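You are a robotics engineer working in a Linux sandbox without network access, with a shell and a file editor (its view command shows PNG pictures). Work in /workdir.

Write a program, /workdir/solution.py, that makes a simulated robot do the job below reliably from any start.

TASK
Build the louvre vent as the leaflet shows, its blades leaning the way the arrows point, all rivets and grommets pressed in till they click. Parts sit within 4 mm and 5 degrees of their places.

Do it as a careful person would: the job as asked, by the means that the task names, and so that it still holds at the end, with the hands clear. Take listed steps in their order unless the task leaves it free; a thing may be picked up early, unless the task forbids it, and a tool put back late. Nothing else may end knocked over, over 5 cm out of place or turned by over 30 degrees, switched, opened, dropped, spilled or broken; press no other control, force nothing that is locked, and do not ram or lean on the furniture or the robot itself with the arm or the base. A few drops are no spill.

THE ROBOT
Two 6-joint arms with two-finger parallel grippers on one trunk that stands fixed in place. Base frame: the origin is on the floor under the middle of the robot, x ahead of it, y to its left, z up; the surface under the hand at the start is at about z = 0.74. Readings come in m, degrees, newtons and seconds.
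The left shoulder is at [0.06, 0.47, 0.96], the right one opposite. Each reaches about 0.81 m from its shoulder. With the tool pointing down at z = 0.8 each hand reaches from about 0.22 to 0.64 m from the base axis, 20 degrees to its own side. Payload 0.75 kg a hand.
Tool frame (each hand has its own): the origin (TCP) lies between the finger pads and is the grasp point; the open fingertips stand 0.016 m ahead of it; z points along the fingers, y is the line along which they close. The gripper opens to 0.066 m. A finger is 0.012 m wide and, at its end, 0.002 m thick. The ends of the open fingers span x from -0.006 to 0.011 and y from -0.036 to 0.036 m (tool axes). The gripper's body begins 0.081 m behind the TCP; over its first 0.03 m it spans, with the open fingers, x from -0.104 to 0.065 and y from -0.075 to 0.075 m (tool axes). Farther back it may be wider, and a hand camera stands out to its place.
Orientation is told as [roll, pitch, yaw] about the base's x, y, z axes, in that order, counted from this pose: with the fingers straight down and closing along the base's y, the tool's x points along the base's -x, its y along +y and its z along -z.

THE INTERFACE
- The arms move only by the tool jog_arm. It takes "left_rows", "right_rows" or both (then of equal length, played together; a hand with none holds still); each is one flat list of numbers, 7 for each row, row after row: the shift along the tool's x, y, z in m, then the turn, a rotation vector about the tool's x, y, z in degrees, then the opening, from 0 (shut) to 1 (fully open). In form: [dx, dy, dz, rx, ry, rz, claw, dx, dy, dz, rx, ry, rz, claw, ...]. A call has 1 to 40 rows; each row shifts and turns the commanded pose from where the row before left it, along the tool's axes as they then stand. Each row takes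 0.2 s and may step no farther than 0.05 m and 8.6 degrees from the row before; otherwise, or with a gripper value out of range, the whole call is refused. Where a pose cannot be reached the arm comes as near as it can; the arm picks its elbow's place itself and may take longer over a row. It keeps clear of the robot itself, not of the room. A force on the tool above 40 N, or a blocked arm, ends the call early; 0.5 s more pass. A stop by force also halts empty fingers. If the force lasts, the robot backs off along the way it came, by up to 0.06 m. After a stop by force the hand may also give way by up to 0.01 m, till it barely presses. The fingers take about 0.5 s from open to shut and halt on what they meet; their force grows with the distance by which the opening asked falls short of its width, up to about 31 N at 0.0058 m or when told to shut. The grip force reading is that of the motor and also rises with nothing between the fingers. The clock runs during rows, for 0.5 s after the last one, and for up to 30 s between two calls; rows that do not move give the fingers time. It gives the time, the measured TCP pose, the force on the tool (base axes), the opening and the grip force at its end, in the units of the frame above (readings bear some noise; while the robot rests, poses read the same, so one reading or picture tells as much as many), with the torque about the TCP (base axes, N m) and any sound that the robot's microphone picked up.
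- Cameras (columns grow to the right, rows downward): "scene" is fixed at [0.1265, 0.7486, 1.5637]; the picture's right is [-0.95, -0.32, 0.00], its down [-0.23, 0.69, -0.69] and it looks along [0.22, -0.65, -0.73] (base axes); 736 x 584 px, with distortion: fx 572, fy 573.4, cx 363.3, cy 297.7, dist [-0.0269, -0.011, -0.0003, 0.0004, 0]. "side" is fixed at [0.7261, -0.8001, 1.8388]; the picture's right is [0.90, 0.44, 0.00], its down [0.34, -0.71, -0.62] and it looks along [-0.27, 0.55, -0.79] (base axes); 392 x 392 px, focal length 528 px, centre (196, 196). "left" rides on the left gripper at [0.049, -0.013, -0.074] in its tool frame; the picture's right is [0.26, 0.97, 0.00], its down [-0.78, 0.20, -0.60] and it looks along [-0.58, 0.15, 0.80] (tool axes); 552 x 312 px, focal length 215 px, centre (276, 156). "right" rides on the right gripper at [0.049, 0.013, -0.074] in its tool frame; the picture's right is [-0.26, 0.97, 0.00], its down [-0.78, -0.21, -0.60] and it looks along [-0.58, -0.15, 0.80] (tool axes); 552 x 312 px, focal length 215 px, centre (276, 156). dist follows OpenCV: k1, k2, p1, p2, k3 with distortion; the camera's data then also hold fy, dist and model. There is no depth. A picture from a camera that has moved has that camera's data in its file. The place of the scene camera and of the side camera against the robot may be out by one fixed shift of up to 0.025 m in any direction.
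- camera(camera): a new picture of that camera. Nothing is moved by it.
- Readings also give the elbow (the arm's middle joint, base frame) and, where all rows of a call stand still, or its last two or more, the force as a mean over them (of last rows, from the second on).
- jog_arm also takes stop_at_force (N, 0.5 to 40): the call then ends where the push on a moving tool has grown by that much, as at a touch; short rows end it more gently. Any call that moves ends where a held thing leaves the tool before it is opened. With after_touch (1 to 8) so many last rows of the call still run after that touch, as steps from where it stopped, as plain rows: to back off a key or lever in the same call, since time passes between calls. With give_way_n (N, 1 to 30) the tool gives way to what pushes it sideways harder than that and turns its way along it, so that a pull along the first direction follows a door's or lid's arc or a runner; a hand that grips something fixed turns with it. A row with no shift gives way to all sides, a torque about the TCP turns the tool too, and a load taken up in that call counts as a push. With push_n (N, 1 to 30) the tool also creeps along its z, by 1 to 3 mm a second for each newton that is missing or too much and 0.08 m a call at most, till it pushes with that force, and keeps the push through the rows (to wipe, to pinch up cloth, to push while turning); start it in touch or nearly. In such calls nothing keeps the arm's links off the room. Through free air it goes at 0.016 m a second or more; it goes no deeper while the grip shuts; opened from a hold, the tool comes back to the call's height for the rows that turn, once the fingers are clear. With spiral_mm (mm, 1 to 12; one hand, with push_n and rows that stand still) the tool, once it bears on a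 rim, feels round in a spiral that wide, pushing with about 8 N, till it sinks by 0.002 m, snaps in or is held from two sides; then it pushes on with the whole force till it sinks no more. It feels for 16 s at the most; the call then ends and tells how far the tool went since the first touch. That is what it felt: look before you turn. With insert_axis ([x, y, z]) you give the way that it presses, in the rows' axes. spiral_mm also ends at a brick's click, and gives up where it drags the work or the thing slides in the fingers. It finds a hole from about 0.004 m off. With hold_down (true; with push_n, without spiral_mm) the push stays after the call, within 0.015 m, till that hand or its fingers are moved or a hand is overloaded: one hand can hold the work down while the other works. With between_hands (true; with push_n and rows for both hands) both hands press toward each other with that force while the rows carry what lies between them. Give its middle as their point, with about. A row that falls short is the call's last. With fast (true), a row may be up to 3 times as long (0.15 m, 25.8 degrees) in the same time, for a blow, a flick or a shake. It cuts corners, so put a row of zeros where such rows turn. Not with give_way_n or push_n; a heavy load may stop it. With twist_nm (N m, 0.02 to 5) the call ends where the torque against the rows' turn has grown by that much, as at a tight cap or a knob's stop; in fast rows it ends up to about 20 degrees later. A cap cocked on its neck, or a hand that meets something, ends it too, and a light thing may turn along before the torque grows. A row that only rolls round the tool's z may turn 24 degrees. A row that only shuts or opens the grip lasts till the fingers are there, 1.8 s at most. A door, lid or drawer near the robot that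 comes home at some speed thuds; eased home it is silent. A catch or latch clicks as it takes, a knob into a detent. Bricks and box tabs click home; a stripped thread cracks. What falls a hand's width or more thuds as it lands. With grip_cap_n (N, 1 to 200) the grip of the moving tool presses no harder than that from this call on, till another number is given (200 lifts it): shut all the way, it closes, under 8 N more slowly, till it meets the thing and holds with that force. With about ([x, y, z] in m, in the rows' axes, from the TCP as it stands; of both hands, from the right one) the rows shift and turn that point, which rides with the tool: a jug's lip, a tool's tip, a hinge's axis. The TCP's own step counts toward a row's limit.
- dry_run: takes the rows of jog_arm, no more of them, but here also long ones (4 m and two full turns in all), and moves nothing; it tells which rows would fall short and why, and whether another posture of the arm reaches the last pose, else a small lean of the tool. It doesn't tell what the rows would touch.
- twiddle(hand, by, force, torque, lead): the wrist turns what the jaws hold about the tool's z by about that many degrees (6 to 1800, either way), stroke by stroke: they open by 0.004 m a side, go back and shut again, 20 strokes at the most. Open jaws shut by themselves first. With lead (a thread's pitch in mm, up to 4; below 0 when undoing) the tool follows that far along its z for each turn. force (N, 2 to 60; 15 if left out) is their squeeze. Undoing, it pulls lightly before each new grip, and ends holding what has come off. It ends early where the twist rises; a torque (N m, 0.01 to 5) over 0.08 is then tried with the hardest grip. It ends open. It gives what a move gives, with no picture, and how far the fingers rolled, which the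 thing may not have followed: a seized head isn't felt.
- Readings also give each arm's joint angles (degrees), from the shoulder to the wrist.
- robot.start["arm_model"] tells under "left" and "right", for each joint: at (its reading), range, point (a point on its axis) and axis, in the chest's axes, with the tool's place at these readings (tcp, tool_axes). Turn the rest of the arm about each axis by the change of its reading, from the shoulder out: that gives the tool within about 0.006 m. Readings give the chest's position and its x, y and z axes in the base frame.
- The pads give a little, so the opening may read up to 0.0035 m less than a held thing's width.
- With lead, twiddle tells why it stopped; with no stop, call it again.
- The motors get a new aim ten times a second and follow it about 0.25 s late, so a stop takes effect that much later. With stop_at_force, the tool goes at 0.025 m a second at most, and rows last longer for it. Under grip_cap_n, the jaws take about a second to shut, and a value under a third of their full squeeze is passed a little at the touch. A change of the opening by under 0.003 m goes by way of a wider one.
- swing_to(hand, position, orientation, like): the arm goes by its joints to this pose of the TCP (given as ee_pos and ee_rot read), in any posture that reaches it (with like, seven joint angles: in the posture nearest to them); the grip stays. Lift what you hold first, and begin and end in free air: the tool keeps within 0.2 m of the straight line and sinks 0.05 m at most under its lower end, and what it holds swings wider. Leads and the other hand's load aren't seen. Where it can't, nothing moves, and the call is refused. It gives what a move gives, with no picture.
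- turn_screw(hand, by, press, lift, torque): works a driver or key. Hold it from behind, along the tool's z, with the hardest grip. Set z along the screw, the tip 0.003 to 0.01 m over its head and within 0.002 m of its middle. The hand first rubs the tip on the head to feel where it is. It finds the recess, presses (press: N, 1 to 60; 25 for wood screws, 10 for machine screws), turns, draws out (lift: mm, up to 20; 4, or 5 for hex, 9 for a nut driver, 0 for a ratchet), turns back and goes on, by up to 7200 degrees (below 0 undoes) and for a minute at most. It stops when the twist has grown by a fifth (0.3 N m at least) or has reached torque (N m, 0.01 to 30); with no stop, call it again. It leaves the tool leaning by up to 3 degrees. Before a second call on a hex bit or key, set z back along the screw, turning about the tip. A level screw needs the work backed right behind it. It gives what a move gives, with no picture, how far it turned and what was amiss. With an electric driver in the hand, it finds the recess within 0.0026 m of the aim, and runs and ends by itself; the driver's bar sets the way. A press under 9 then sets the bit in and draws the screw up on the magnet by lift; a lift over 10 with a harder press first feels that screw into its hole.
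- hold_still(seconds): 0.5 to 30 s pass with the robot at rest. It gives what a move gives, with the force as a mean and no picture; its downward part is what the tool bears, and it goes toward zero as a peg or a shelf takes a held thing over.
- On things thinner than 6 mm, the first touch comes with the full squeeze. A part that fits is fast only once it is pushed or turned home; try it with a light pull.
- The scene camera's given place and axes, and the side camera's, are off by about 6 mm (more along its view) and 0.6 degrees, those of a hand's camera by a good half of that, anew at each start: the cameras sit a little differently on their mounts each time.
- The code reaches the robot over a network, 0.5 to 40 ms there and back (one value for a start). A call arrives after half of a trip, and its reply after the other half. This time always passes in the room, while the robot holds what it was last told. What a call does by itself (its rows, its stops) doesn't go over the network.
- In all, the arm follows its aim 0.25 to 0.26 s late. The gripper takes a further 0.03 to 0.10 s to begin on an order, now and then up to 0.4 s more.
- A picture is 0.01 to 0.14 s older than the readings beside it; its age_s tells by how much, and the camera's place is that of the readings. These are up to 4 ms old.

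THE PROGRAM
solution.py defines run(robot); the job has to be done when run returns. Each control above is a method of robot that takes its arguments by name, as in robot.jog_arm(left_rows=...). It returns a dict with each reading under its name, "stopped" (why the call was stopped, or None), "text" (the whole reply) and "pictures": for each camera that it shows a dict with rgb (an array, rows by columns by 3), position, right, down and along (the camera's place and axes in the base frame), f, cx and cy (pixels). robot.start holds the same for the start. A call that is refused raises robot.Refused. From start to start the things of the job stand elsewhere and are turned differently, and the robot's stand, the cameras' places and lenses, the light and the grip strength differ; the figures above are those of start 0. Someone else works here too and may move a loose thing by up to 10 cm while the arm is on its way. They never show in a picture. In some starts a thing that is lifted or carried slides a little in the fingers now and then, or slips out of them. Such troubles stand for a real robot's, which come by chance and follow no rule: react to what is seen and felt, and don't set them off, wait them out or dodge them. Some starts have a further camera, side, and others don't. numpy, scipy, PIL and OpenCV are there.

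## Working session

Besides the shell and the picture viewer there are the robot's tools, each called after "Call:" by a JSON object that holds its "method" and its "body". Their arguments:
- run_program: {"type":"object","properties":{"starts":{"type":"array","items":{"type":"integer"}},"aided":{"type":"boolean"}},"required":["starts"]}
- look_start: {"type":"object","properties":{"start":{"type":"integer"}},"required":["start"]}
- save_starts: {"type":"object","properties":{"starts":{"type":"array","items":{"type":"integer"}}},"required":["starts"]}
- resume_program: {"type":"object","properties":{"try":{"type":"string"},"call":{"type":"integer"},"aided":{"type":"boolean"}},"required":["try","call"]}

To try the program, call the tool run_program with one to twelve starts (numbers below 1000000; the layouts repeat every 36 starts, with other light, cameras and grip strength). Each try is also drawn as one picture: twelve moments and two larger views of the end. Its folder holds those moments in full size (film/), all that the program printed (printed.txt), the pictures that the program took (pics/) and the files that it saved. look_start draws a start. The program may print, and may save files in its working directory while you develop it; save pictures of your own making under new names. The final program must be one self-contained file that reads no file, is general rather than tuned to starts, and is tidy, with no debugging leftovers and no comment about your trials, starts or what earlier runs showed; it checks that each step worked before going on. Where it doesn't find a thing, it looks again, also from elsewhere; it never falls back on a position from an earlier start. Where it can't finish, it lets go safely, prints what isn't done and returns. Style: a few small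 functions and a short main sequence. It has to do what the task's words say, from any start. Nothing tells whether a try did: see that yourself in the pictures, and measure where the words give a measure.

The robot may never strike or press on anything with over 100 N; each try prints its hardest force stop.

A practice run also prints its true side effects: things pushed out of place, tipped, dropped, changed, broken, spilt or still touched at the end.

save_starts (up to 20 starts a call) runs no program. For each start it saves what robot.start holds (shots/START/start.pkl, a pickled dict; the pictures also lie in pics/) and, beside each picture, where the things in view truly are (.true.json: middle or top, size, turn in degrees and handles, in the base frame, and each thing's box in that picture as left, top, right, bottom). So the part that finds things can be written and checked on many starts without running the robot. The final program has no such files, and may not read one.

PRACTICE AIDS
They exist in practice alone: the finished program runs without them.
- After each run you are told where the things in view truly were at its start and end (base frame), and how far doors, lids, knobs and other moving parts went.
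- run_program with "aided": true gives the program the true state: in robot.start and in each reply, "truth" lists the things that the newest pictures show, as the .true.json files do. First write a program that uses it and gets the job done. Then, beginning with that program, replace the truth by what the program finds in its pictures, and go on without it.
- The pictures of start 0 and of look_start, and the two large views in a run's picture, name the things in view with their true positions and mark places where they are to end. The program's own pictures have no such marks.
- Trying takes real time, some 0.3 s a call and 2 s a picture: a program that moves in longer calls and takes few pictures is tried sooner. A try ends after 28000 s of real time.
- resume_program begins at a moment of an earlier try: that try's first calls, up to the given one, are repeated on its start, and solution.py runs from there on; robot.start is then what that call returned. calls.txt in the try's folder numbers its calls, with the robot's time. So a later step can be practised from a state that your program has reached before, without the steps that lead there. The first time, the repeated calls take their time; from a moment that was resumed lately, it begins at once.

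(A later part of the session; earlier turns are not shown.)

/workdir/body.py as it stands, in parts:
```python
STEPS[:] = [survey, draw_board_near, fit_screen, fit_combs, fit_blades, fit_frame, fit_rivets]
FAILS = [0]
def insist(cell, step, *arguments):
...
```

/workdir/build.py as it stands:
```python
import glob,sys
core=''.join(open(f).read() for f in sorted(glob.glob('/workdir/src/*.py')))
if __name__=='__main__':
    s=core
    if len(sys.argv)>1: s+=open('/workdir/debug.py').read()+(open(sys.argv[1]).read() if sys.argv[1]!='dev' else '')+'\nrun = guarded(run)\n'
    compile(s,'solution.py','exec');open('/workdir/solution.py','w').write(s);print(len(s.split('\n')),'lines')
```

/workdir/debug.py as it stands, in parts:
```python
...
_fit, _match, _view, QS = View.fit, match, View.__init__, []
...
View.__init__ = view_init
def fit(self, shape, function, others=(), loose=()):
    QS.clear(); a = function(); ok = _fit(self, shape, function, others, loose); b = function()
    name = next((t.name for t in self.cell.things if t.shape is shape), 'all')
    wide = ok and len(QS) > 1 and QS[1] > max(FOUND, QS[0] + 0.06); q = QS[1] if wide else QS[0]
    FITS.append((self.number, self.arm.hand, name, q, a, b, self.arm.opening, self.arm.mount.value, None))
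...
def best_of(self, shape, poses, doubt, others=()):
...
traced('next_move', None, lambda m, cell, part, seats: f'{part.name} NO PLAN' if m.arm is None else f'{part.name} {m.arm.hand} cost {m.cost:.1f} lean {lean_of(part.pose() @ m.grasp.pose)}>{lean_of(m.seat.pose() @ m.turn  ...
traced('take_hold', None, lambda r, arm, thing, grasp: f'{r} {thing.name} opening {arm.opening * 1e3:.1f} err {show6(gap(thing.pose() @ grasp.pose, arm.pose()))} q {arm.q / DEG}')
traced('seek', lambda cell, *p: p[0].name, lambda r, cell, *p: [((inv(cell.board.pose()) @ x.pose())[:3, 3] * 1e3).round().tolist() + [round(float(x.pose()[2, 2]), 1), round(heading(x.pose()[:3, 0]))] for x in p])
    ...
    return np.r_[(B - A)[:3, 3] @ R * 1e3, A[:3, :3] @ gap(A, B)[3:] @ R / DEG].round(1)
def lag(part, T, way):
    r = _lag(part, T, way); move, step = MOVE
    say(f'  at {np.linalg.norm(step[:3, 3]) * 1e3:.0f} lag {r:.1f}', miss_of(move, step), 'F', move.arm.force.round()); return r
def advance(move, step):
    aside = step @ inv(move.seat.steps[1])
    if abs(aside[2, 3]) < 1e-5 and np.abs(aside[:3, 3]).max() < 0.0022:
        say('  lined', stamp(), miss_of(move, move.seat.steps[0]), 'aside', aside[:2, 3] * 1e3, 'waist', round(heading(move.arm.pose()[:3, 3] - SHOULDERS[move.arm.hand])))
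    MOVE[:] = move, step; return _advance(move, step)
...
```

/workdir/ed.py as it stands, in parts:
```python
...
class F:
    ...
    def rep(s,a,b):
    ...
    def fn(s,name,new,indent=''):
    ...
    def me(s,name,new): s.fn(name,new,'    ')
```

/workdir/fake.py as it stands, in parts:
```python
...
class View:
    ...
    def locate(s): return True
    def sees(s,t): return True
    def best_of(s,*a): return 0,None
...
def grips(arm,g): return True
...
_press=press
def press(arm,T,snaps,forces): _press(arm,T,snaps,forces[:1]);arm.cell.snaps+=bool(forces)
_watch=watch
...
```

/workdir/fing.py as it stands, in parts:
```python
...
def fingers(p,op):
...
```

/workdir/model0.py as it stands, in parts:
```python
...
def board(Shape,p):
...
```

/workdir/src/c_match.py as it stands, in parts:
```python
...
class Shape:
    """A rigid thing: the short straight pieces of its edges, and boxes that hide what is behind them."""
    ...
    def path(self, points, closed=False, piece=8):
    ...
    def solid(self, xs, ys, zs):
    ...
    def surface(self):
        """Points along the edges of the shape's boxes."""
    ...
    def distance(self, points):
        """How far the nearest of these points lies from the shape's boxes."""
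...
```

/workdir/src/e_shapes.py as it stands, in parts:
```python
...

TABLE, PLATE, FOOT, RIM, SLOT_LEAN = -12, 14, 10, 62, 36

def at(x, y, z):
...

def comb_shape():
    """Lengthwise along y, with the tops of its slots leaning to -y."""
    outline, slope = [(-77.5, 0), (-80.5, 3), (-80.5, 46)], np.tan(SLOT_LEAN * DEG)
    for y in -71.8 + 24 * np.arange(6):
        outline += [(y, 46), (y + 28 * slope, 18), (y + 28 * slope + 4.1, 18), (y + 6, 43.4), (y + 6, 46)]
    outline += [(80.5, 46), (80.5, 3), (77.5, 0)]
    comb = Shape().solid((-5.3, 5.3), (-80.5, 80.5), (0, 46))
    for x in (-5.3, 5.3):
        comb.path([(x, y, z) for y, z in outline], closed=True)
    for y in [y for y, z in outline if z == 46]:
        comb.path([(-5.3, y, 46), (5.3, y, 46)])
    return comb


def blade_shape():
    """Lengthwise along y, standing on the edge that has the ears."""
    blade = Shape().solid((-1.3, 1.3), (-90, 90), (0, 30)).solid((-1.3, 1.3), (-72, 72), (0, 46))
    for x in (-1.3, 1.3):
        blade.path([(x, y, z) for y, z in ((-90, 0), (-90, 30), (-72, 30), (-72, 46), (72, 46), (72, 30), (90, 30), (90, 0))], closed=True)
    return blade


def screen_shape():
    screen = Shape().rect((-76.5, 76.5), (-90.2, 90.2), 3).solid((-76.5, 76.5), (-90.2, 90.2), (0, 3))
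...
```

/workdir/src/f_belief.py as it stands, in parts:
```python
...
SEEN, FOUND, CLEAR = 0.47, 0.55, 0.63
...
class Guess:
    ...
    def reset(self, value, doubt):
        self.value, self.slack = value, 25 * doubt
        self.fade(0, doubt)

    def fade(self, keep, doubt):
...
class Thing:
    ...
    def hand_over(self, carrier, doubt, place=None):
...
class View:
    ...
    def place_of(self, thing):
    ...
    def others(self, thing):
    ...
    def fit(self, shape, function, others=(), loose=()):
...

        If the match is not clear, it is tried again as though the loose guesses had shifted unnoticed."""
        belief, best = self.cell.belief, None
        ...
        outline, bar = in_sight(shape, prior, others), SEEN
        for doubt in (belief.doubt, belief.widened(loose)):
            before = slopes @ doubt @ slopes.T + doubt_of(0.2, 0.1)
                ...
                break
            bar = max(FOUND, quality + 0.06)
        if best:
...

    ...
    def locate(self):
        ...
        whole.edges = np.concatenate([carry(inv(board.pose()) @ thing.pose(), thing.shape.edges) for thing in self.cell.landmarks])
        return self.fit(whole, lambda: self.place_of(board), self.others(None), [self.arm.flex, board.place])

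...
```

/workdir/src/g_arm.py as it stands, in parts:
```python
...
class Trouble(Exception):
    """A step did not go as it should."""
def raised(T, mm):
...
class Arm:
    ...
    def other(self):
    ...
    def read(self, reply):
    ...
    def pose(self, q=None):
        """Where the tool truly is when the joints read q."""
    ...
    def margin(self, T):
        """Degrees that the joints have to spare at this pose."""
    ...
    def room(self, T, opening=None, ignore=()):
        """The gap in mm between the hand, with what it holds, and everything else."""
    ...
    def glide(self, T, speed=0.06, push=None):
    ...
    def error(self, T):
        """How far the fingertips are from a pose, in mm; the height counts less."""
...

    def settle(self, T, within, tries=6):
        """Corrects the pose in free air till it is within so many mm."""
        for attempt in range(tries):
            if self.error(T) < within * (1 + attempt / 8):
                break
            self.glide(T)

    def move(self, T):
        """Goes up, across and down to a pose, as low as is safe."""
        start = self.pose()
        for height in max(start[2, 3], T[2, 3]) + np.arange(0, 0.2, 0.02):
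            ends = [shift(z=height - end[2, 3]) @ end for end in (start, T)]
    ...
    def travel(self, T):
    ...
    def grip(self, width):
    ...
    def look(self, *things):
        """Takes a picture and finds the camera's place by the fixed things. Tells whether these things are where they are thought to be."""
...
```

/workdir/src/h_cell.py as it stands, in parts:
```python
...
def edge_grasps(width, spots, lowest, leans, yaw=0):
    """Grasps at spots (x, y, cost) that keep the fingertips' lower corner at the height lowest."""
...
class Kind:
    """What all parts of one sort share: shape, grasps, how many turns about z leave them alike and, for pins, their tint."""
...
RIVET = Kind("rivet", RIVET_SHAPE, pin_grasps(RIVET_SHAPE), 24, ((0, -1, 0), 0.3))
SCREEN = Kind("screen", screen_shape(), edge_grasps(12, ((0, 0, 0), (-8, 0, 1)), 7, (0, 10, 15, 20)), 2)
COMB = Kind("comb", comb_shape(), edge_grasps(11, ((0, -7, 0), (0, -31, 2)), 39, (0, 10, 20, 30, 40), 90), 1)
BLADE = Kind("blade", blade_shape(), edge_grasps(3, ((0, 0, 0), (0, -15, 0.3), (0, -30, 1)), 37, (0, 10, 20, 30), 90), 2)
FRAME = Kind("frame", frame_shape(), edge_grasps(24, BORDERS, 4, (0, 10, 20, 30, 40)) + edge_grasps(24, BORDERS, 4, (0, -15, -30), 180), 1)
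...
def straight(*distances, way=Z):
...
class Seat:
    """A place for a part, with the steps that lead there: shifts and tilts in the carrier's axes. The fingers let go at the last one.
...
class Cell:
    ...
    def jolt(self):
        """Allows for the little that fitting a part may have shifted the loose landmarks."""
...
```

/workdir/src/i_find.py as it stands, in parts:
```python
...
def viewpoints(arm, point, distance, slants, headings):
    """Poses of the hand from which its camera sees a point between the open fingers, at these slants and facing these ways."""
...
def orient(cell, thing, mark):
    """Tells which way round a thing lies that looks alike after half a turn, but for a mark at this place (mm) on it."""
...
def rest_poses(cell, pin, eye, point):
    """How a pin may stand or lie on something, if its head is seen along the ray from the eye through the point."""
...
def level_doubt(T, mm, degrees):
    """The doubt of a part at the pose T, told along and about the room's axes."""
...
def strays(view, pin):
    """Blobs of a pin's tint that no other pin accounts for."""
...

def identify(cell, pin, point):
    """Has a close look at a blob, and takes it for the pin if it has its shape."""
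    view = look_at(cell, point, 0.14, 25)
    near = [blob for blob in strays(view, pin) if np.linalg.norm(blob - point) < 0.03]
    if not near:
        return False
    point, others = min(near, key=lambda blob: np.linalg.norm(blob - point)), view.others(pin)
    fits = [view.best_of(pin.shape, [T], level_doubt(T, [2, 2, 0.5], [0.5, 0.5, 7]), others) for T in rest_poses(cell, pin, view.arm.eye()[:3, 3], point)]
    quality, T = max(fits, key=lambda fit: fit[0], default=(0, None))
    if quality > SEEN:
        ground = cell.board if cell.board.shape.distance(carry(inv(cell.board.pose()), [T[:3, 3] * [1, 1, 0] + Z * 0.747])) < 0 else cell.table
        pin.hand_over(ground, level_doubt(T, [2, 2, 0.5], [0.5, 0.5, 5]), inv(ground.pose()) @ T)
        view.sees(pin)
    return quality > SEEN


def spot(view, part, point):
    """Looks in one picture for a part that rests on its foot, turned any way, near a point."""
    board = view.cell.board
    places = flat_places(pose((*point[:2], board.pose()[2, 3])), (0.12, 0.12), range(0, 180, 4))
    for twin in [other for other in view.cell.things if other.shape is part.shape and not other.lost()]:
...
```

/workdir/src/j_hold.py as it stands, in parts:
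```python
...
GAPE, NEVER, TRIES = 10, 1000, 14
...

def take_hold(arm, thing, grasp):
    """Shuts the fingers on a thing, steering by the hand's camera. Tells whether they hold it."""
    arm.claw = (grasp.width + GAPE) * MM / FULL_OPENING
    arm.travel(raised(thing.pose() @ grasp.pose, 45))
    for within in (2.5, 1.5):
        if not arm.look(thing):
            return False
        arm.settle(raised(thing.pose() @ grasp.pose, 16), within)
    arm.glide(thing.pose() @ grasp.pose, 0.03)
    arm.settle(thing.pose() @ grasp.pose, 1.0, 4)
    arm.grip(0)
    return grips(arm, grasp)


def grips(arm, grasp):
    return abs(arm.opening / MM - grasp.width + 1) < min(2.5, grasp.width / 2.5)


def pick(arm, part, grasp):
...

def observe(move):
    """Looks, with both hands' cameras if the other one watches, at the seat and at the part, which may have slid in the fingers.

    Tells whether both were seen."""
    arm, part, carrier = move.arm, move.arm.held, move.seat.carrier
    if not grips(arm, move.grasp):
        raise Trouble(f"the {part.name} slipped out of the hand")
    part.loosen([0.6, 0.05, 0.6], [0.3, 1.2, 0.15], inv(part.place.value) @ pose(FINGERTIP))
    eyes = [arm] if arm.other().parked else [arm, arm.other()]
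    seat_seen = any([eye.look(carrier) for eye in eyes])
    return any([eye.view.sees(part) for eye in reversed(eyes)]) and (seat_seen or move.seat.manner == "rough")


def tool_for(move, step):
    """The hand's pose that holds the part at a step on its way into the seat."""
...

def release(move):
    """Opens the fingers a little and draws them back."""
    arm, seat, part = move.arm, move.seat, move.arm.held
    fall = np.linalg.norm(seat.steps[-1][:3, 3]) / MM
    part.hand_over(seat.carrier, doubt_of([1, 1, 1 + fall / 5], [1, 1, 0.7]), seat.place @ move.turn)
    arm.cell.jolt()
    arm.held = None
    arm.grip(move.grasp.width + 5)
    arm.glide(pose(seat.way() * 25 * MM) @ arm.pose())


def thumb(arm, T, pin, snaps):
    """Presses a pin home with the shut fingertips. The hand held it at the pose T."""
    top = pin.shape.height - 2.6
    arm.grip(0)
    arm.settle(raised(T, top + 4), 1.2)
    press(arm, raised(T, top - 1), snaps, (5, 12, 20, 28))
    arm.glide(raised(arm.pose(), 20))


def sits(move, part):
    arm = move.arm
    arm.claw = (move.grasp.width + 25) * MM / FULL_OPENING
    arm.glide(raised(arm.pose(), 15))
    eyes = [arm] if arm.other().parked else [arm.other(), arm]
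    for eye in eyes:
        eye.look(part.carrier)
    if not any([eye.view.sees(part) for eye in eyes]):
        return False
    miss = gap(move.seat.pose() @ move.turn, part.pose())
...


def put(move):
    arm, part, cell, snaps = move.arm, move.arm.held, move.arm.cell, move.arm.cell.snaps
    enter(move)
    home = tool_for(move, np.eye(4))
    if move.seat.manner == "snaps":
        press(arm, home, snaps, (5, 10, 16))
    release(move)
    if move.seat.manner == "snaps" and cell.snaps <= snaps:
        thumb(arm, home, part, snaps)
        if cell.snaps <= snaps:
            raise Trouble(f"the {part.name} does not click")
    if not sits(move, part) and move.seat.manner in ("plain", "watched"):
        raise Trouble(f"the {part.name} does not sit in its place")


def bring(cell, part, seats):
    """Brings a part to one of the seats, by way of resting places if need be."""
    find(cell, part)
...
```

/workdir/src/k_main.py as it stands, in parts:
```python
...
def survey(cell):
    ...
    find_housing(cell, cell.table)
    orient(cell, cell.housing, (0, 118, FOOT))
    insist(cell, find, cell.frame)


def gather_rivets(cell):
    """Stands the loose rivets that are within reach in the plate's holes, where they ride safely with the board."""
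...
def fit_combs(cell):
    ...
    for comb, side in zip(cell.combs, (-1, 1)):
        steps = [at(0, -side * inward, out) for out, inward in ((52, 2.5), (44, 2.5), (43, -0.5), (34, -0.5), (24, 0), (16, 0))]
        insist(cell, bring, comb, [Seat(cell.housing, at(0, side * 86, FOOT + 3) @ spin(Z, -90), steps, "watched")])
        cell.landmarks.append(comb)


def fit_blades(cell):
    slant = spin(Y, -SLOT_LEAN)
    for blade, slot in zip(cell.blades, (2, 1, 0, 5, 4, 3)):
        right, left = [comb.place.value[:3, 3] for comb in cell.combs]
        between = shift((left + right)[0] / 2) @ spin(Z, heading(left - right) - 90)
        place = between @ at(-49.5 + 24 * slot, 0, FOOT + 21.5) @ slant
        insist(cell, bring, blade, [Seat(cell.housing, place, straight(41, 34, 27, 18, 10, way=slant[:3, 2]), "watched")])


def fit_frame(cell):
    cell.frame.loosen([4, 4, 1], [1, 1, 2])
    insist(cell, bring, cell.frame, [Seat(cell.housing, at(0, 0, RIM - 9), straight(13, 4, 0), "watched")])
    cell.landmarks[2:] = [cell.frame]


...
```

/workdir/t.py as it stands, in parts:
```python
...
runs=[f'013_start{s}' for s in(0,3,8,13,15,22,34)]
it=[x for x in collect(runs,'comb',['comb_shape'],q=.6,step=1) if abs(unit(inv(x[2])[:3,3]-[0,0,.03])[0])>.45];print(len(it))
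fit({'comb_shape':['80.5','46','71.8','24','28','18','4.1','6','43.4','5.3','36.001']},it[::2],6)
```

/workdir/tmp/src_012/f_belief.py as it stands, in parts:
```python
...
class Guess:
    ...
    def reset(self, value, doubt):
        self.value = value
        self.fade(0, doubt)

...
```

```bash
cd /workdir && cp -r src tmp/src_013 && python3 - <<'E'
exec(open('ed.py').read())
with F('e') as f:
    f.fn('comb_shape','''
def comb_shape():
    """Lengthwise along y, with the tops of its slots leaning to -y."""
    outline, slope = [(-77.5, 0), (-80.7, 3), (-80.7, 46.2)], np.tan(SLOT_LEAN * DEG)
    for y in -71.4 + 23.95 * np.arange(6):
        outline += [(y, 46.2), (y + 27.6 * slope, 18.6), (y + 27.6 * slope + 4, 18.6), (y + 6, 43.5), (y + 6, 46.2)]
    outline += [(80.7, 46.2), (80.7, 3), (77.5, 0)]
    comb = Shape().solid((-5.3, 5.3), (-80.7, 80.7), (0, 46.2))
    for x in (-5.3, 5.3):
        comb.path([(x, y, z) for y, z in outline], closed=True)
    for y in [y for y, z in outline if z > 46]:
        comb.path([(-5.3, y, 46.2), (5.3, y, 46.2)])
    return comb
''')
    f.fn('blade_shape','''
def blade_shape():
    """Lengthwise along y, standing on the edge that has the ears."""
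    blade = Shape().solid((-1.3, 1.3), (-90, 90), (0, 30.5)).solid((-1.3, 1.3), (-72, 72), (0, 46.3))
    half = [(90, 0), (90, 30.5), (72, 30.5), (72, 46.3)]
    for x in (-1.3, 1.3):
        blade.path([(x, y, z) for y, z in half] + [(x, -y, z) for y, z in half[::-1]], closed=True)
    return blade
''')
    f.rep("-12, 14, 10, 62, 36","-12, 14, 10, 62, 36.5")
with F('f') as f:
    f.me('widened','''
    def widened(self, slack):
        """The doubt if some guesses had shifted unnoticed, each within its slack."""
        doubt = self.doubt.copy()
        for guess, more in slack:
            doubt[guess.slot, guess.slot] += more
        return doubt
''')
    f.rep("self.value, self.slack = value, 25 * doubt","self.value = value")
    f.rep("others=(), loose=()):","others=(), slack=()):")
    f.rep("it is tried again as though the loose guesses had shifted unnoticed.","it is tried again with the slack, and that fit is taken if it is much better.")
    f.rep("for doubt in (belief.doubt, belief.widened(loose)):","for doubt in [belief.doubt] + [belief.widened(slack)] * bool(slack):")
    f.rep("bar = max(FOUND, quality + 0.06)","bar = max(0.6, quality + 0.11)")
    f.me('sees','''
    def sees(self, thing, *slack):
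        return self.fit(thing.shape, lambda: self.place_of(thing), self.others(thing), slack)
''')
    f.rep("self.others(None), [self.arm.flex, board.place])","self.others(None), [(self.arm.flex, doubt_of(5, 1))])")
with F('g') as f:
    f.me('settle','''
    def settle(self, T, within, tries=6):
        """Corrects the pose in free air till it is within so many mm."""
        for attempt in range(tries):
            if self.error(T) < within * (1 + attempt / 8):
                break
            self.glide(T)
            if self.force[2] > 20:
                self.glide(raised(self.pose(), 10))
                raise Trouble(f"the {self.hand} hand met something")
''')
with F('h') as f:
    f.rep("((0, 0, 0), (-8, 0, 1)), 7,","((0, 0, 0), (-8, 0, 1)), 5.5,")
    f.rep("((0, -7, 0), (0, -31, 2)), 39,","((0, -2, 0), (0, -26, 2)), 30,")
    f.rep("BLADE = Kind(\"blade\", blade_shape(), edge_grasps(3, ((0, 0, 0), (0, -15, 0.3), (0, -30, 1)), 37, (0, 10, 20, 30), 90), 2)",
          "BLADE = Kind(\"blade\", blade_shape(), edge_grasps(3, ((0, 0, 0), (0, -15, 0.3), (0, -30, 1)), 30, (0, 10, 20, 30), 90)\n             + edge_grasps(3, ((0, 0, 8),), 40, (0, 20), 90), 2)")
with F('i') as f:
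    f.fn('look_at','''
def look_at(cell, point, distance, slant=7, aside=0):
    """Takes a picture of a point with the nearer hand's camera, slanting by at least so many degrees and turned aside if it can."""
    arm = min(cell.arms, key=lambda arm: np.linalg.norm(point - SHOULDERS[arm.hand]) - 0.03 * arm.side)
    outward = heading(point - SHOULDERS[arm.hand])
    poses = [T for headings in ([outward + aside] if aside else [0, outward], [outward])
             for T in viewpoints(arm, point, distance, range(slant, 75, 7), headings)]
    arm.claw = 1.0
    arm.travel(max(poses, key=lambda T: min(arm.margin(T), arm.room(T, FULL_OPENING) - 15, 5)))
    arm.look()
    return arm.view
''')
    f.fn('identify','''
def identify(cell, pin, point):
    """Has a close look at a blob from two sides, and takes it for the pin if it has its shape."""
    def fitted(T):
        return view.best_of(pin.shape, [T], level_doubt(T, [1.5, 1.5, 0.5], [0.5, 0.5, 7]), view.others(pin))

    view = look_at(cell, point, 0.14, 30, 30)
    point = min(strays(view, pin), key=lambda blob: np.linalg.norm(blob - point), default=point)
    fits = sorted([fitted(T) for T in rest_poses(cell, pin, view.arm.eye()[:3, 3], point)], key=lambda fit: -fit[0])
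    fits = [fit for fit in fits[:8] if fit[0] > SEEN - 0.05]
    if not fits:
        return False
    view = look_at(cell, fits[0][1][:3, 3], 0.14, 30, -30)
    quality, T = max([((first + second) / 2, T) for first, T in fits for second, T in [fitted(T)]], key=lambda fit: fit[0])
    if quality > SEEN:
        ground = cell.board if cell.board.shape.distance(carry(inv(cell.board.pose()), [T[:3, 3] * [1, 1, 0] + Z * 0.747])) < 0 else cell.table
        pin.hand_over(ground, level_doubt(T, [2, 2, 0.8], [0.5, 0.5, 5]), inv(ground.pose()) @ T)
        view.sees(pin)
    return quality > SEEN
''')
    f.rep("    point = min(strays(view, pin), key=lambda blob: np.linalg.norm(blob - point), default=point)\n",
          "    near = [blob for blob in strays(view, pin) if np.linalg.norm(blob - point) < 0.03]\n    if not near:\n        return False\n    point = min(near, key=lambda blob: np.linalg.norm(blob - point))\n")
with F('j') as f:
    f.fn('take_hold','''
def take_hold(arm, thing, grasp):
    """Shuts the fingers on a thing, steering by the hand's camera. Tells whether they hold it."""
    def over(mm):
        return raised(thing.pose() @ grasp.pose, mm)

    arm.claw = (grasp.width + GAPE) * MM / FULL_OPENING
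    arm.travel(over(55))
    for height, within in ((55, 6), (22, 2.5)):
        arm.settle(over(height), within)
        if not arm.look(thing):
            return False
        arm.settle(over(height), within / 1.5)
    arm.glide(over(0), 0.03)
    arm.settle(over(0), 1.0, 4)
    arm.grip(0)
    return grips(arm, grasp)
''')
    f.fn('observe','''
def observe(move):
    """Looks at the seat and at the held part, which may have slid between the fingers. Tells whether both were seen."""
    arm, part, carrier = move.arm, move.arm.held, move.seat.carrier
    if not grips(arm, move.grasp):
        raise Trouble(f"the {part.name} slipped out of the hand")
    slide = moved_doubt(inv(part.place.value) @ pose(FINGERTIP), doubt_of([0.6, 0.05, 0.6], [0.1, 1.2, 0.1]))
    part.place.fade(1, slide)
    eyes = [arm] if arm.other().parked else [arm.other(), arm]
    seat_seen = any([eye.look(carrier) for eye in eyes])
    edge_on = part.kind is BLADE and len(eyes) > 1
    return any([eye.view.sees(part, (part.place, 50 * slide)) for eye in eyes[:2 - edge_on]]) and (seat_seen or move.seat.manner == "rough")
''')
    f.fn('lag','''
def lag(part, T, way):
    """By how many mm a part's worst corner lies short of the pose T, or beside it."""
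    points = part.shape.surface()
    misses = (carry(part.pose(), points) - carry(T, points)) / MM
    return max((misses @ way).max(), 0.75 * np.linalg.norm(np.cross(misses, way), axis=1).max())
''')
    f.fn('press','''
def press(move, T, forces, snaps):
    """Pushes toward the seat at a pose, harder and harder, till the count of snaps has risen, and then eases off."""
    arm, way = move.arm, move.seat.way()
    for force in forces:
        if arm.cell.snaps <= snaps:
            arm.glide(T, 0.03, push=-way * force)
    arm.glide(arm.pose(), push=-way)
''')
    f.fn('release','''
def release(move):
    """Opens the fingers a little, draws them back and opens them wider."""
    arm, part = move.arm, move.arm.held
    expect(move, part)
    arm.held = None
    arm.grip(move.grasp.width + 5)
    arm.glide(pose(move.seat.way() * 30 * MM) @ arm.pose())
    arm.claw = (move.grasp.width + 25) * MM / FULL_OPENING
    arm.glide(raised(arm.pose(), 12))


def expect(move, part):
    """Takes a part to have dropped into its seat."""
    fall = np.linalg.norm(move.seat.steps[-1][:3, 3]) / MM
    part.hand_over(move.seat.carrier, doubt_of([1, 1, 1 + fall / 5], [1, 1, 0.7]), move.seat.place @ move.turn)
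    move.arm.cell.jolt()
''')
    f.fn('thumb','''
def thumb(move, part, T, forces, snaps):
    """Presses a part home with the shut fingertips. The hand would hold it there at the pose T."""
    def back(mm):
        return pose(move.seat.way() * mm * MM) @ T

    arm = move.arm
    expect(move, part)
    top = next(mm for mm in range(3, 60) if part.shape.distance(carry(inv(part.pose()) @ back(mm), hand_points(0))) > 0)
    arm.grip(0)
    arm.settle(back(top + 5 + np.linalg.norm(move.seat.steps[-1][:3, 3]) / MM), 1.2)
    press(move, back(top - 1), forces, snaps)
    arm.claw = 0.2
    arm.glide(back(top + 35))
''')
    f.fn('sits','''
def sits(move, part):
    """Tells whether a part is seen in its seat."""
    eye = move.arm if move.arm.other().parked else move.arm.other()
    eye.look(part.carrier)
    seen = eye.view.sees(part)
    miss = gap(move.seat.pose() @ move.turn, part.pose())
    return seen and np.linalg.norm(miss[:3]) < 3.2 * MM and np.linalg.norm(miss[3:]) < 4 * DEG
''')
    f.fn('put','''
def put(move):
    arm, part, cell, manner, snaps = move.arm, move.arm.held, move.arm.cell, move.seat.manner, move.arm.cell.snaps
    enter(move)
    home = tool_for(move, np.eye(4))
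    if manner == "snaps":
        press(move, home, (5, 10, 16), snaps)
    release(move)
    if manner == "snaps" and cell.snaps <= snaps:
        thumb(move, part, home, (5, 12, 20, 28), snaps)
        if cell.snaps <= snaps:
            raise Trouble(f"the {part.name} does not click")
    if not sits(move, part) and manner in ("plain", "watched"):
        thumb(move, part, home, (3,), snaps)
        if not sits(move, part):
            raise Trouble(f"the {part.name} does not sit in its place")
''')
with F('k') as f:
    f.rep("    orient(cell, cell.housing, (0, 118, FOOT))\n","    orient(cell, cell.housing, (0, 118, FOOT))\n    for arm in cell.arms:\n        arm.travel(raised(cell.board.pose() @ hand_pose((-0.15, arm.side * 0.12, 0), -arm.side * 10, 15), 150))\n        arm.look()\n")
    f.rep("((52, 2.5), (44, 2.5), (43, -0.5), (34, -0.5), (24, 0), (16, 0))","((51.5, 2.5), (43, 2.5), (42, -0.5), (34, -0.5), (27, 0), (21.5, 0))")
    f.rep("at(0, side * 86, FOOT + 3)","at(0, side * 86, FOOT + 4.5)")
    f.fn('fit_blades','''
def fit_blades(cell):
    """A blade is lowered into the mouths of two slots, and then slid down along them."""
    slant = spin(Y, -SLOT_LEAN)
    steps = [at(-19.4, 0, 33.5), at(-18.9, 0, 24.5), *straight(25, 19, 13, way=slant[:3, 2])]
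    for blade, slot in zip(cell.blades, (2, 1, 0, 5, 4, 3)):
        right, left = [comb.place.value[:3, 3] for comb in cell.combs]
        between = pose((left + right) * [0.5, 0, 0.5]) @ spin(Z, heading(left - right) - 90)
        insist(cell, bring, blade, [Seat(cell.housing, between @ at(-49 + 23.95 * slot, 0, 19.2) @ slant, steps, "watched")])
''')
    f.rep("""    insist(cell, bring, cell.frame, [Seat(cell.housing, at(0, 0, RIM - 9), straight(13, 4, 0), "watched")])""",
      """    steps = [at(-2.5, 0, 13), at(-2.5, 0, 4.5), at(0, 0, 2), at(0, 0, 0)]\n    insist(cell, bring, cell.frame, [Seat(cell.housing, at(0, 0, RIM - 9), steps, "watched")])""")
    f.rep("def fit_frame(cell):\n",'def fit_frame(cell):\n    """The frame comes down a little short of its place, to pass the top of the nearest blade."""\n')
with F('debug.py') as f:
    f.rep("others=(), loose=()):","others=(), loose=()):")
    f.rep("QS[1] > max(FOUND, QS[0] + 0.06)","QS[1] > max(0.6, QS[0] + 0.11)")
    f.rep("if abs(aside[2, 3]) < 1e-5 and np.abs(aside[:3, 3]).max() < 0.0022:","if abs(aside[2, 3]) < 1e-5 and np.abs(aside[:3, 3]).max() < 0.0022 and np.abs(aside[:3, :3] - np.eye(3)).max() < 1e-4:")
with F('fake.py') as f:
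    f.rep("def sees(s,t): return True","def sees(s,t,*a): return True")
    f.rep("def press(arm,T,snaps,forces): _press(arm,T,snaps,forces[:1]);arm.cell.snaps+=bool(forces)","def press(move,T,forces,snaps): _press(move,T,forces[:1],snaps);move.arm.cell.snaps+=1")
E
export OMP_NUM_THREADS=1 OPENBLAS_NUM_THREADS=1; (python3 fake.py 0 34 & python3 fake.py 3 26; wait) 2>&1 | cut -c1-250
```

```text
0 sim 827 calls 354 pics 222 nearest hands 33@273 cpu 54 l28/51/-62 l28/58/-63 r28/58/63 l28/58/-78 l28/58/-78 l28/58/-78 l28/58/-78 l28/58/-78 l28/58/-78 r28/51/62
3 sim 897 calls 376 pics 232 nearest hands 36@202 cpu 102 r28/65/78 l28/58/-78 r28/58/63 l28/58/-78 l28/58/-78 l28/58/-78 l28/51/-77 l28/51/-77 l28/58/-78 r41/49/62
34 sim 798 calls 342 pics 217 nearest hands 33@262 cpu 86 l28/51/-62 l28/58/-63 l28/58/-63 l34/50/-77 l28/58/-78 l28/58/-78 l34/50/-77 l34/50/-77 l28/58/-78 r28/51/62
26 sim 836 calls 352 pics 222 nearest hands 33@272 cpu 68 l28/51/-62 l28/58/-63 r28/58/63 l28/58/-78 l28/58/-78 l28/58/-78 l28/58/-78 l28/58/-78 l28/58/-78 r28/51/62
```

```bash
cd /workdir && python3 build.py dev
```

```text
1624 lines
```

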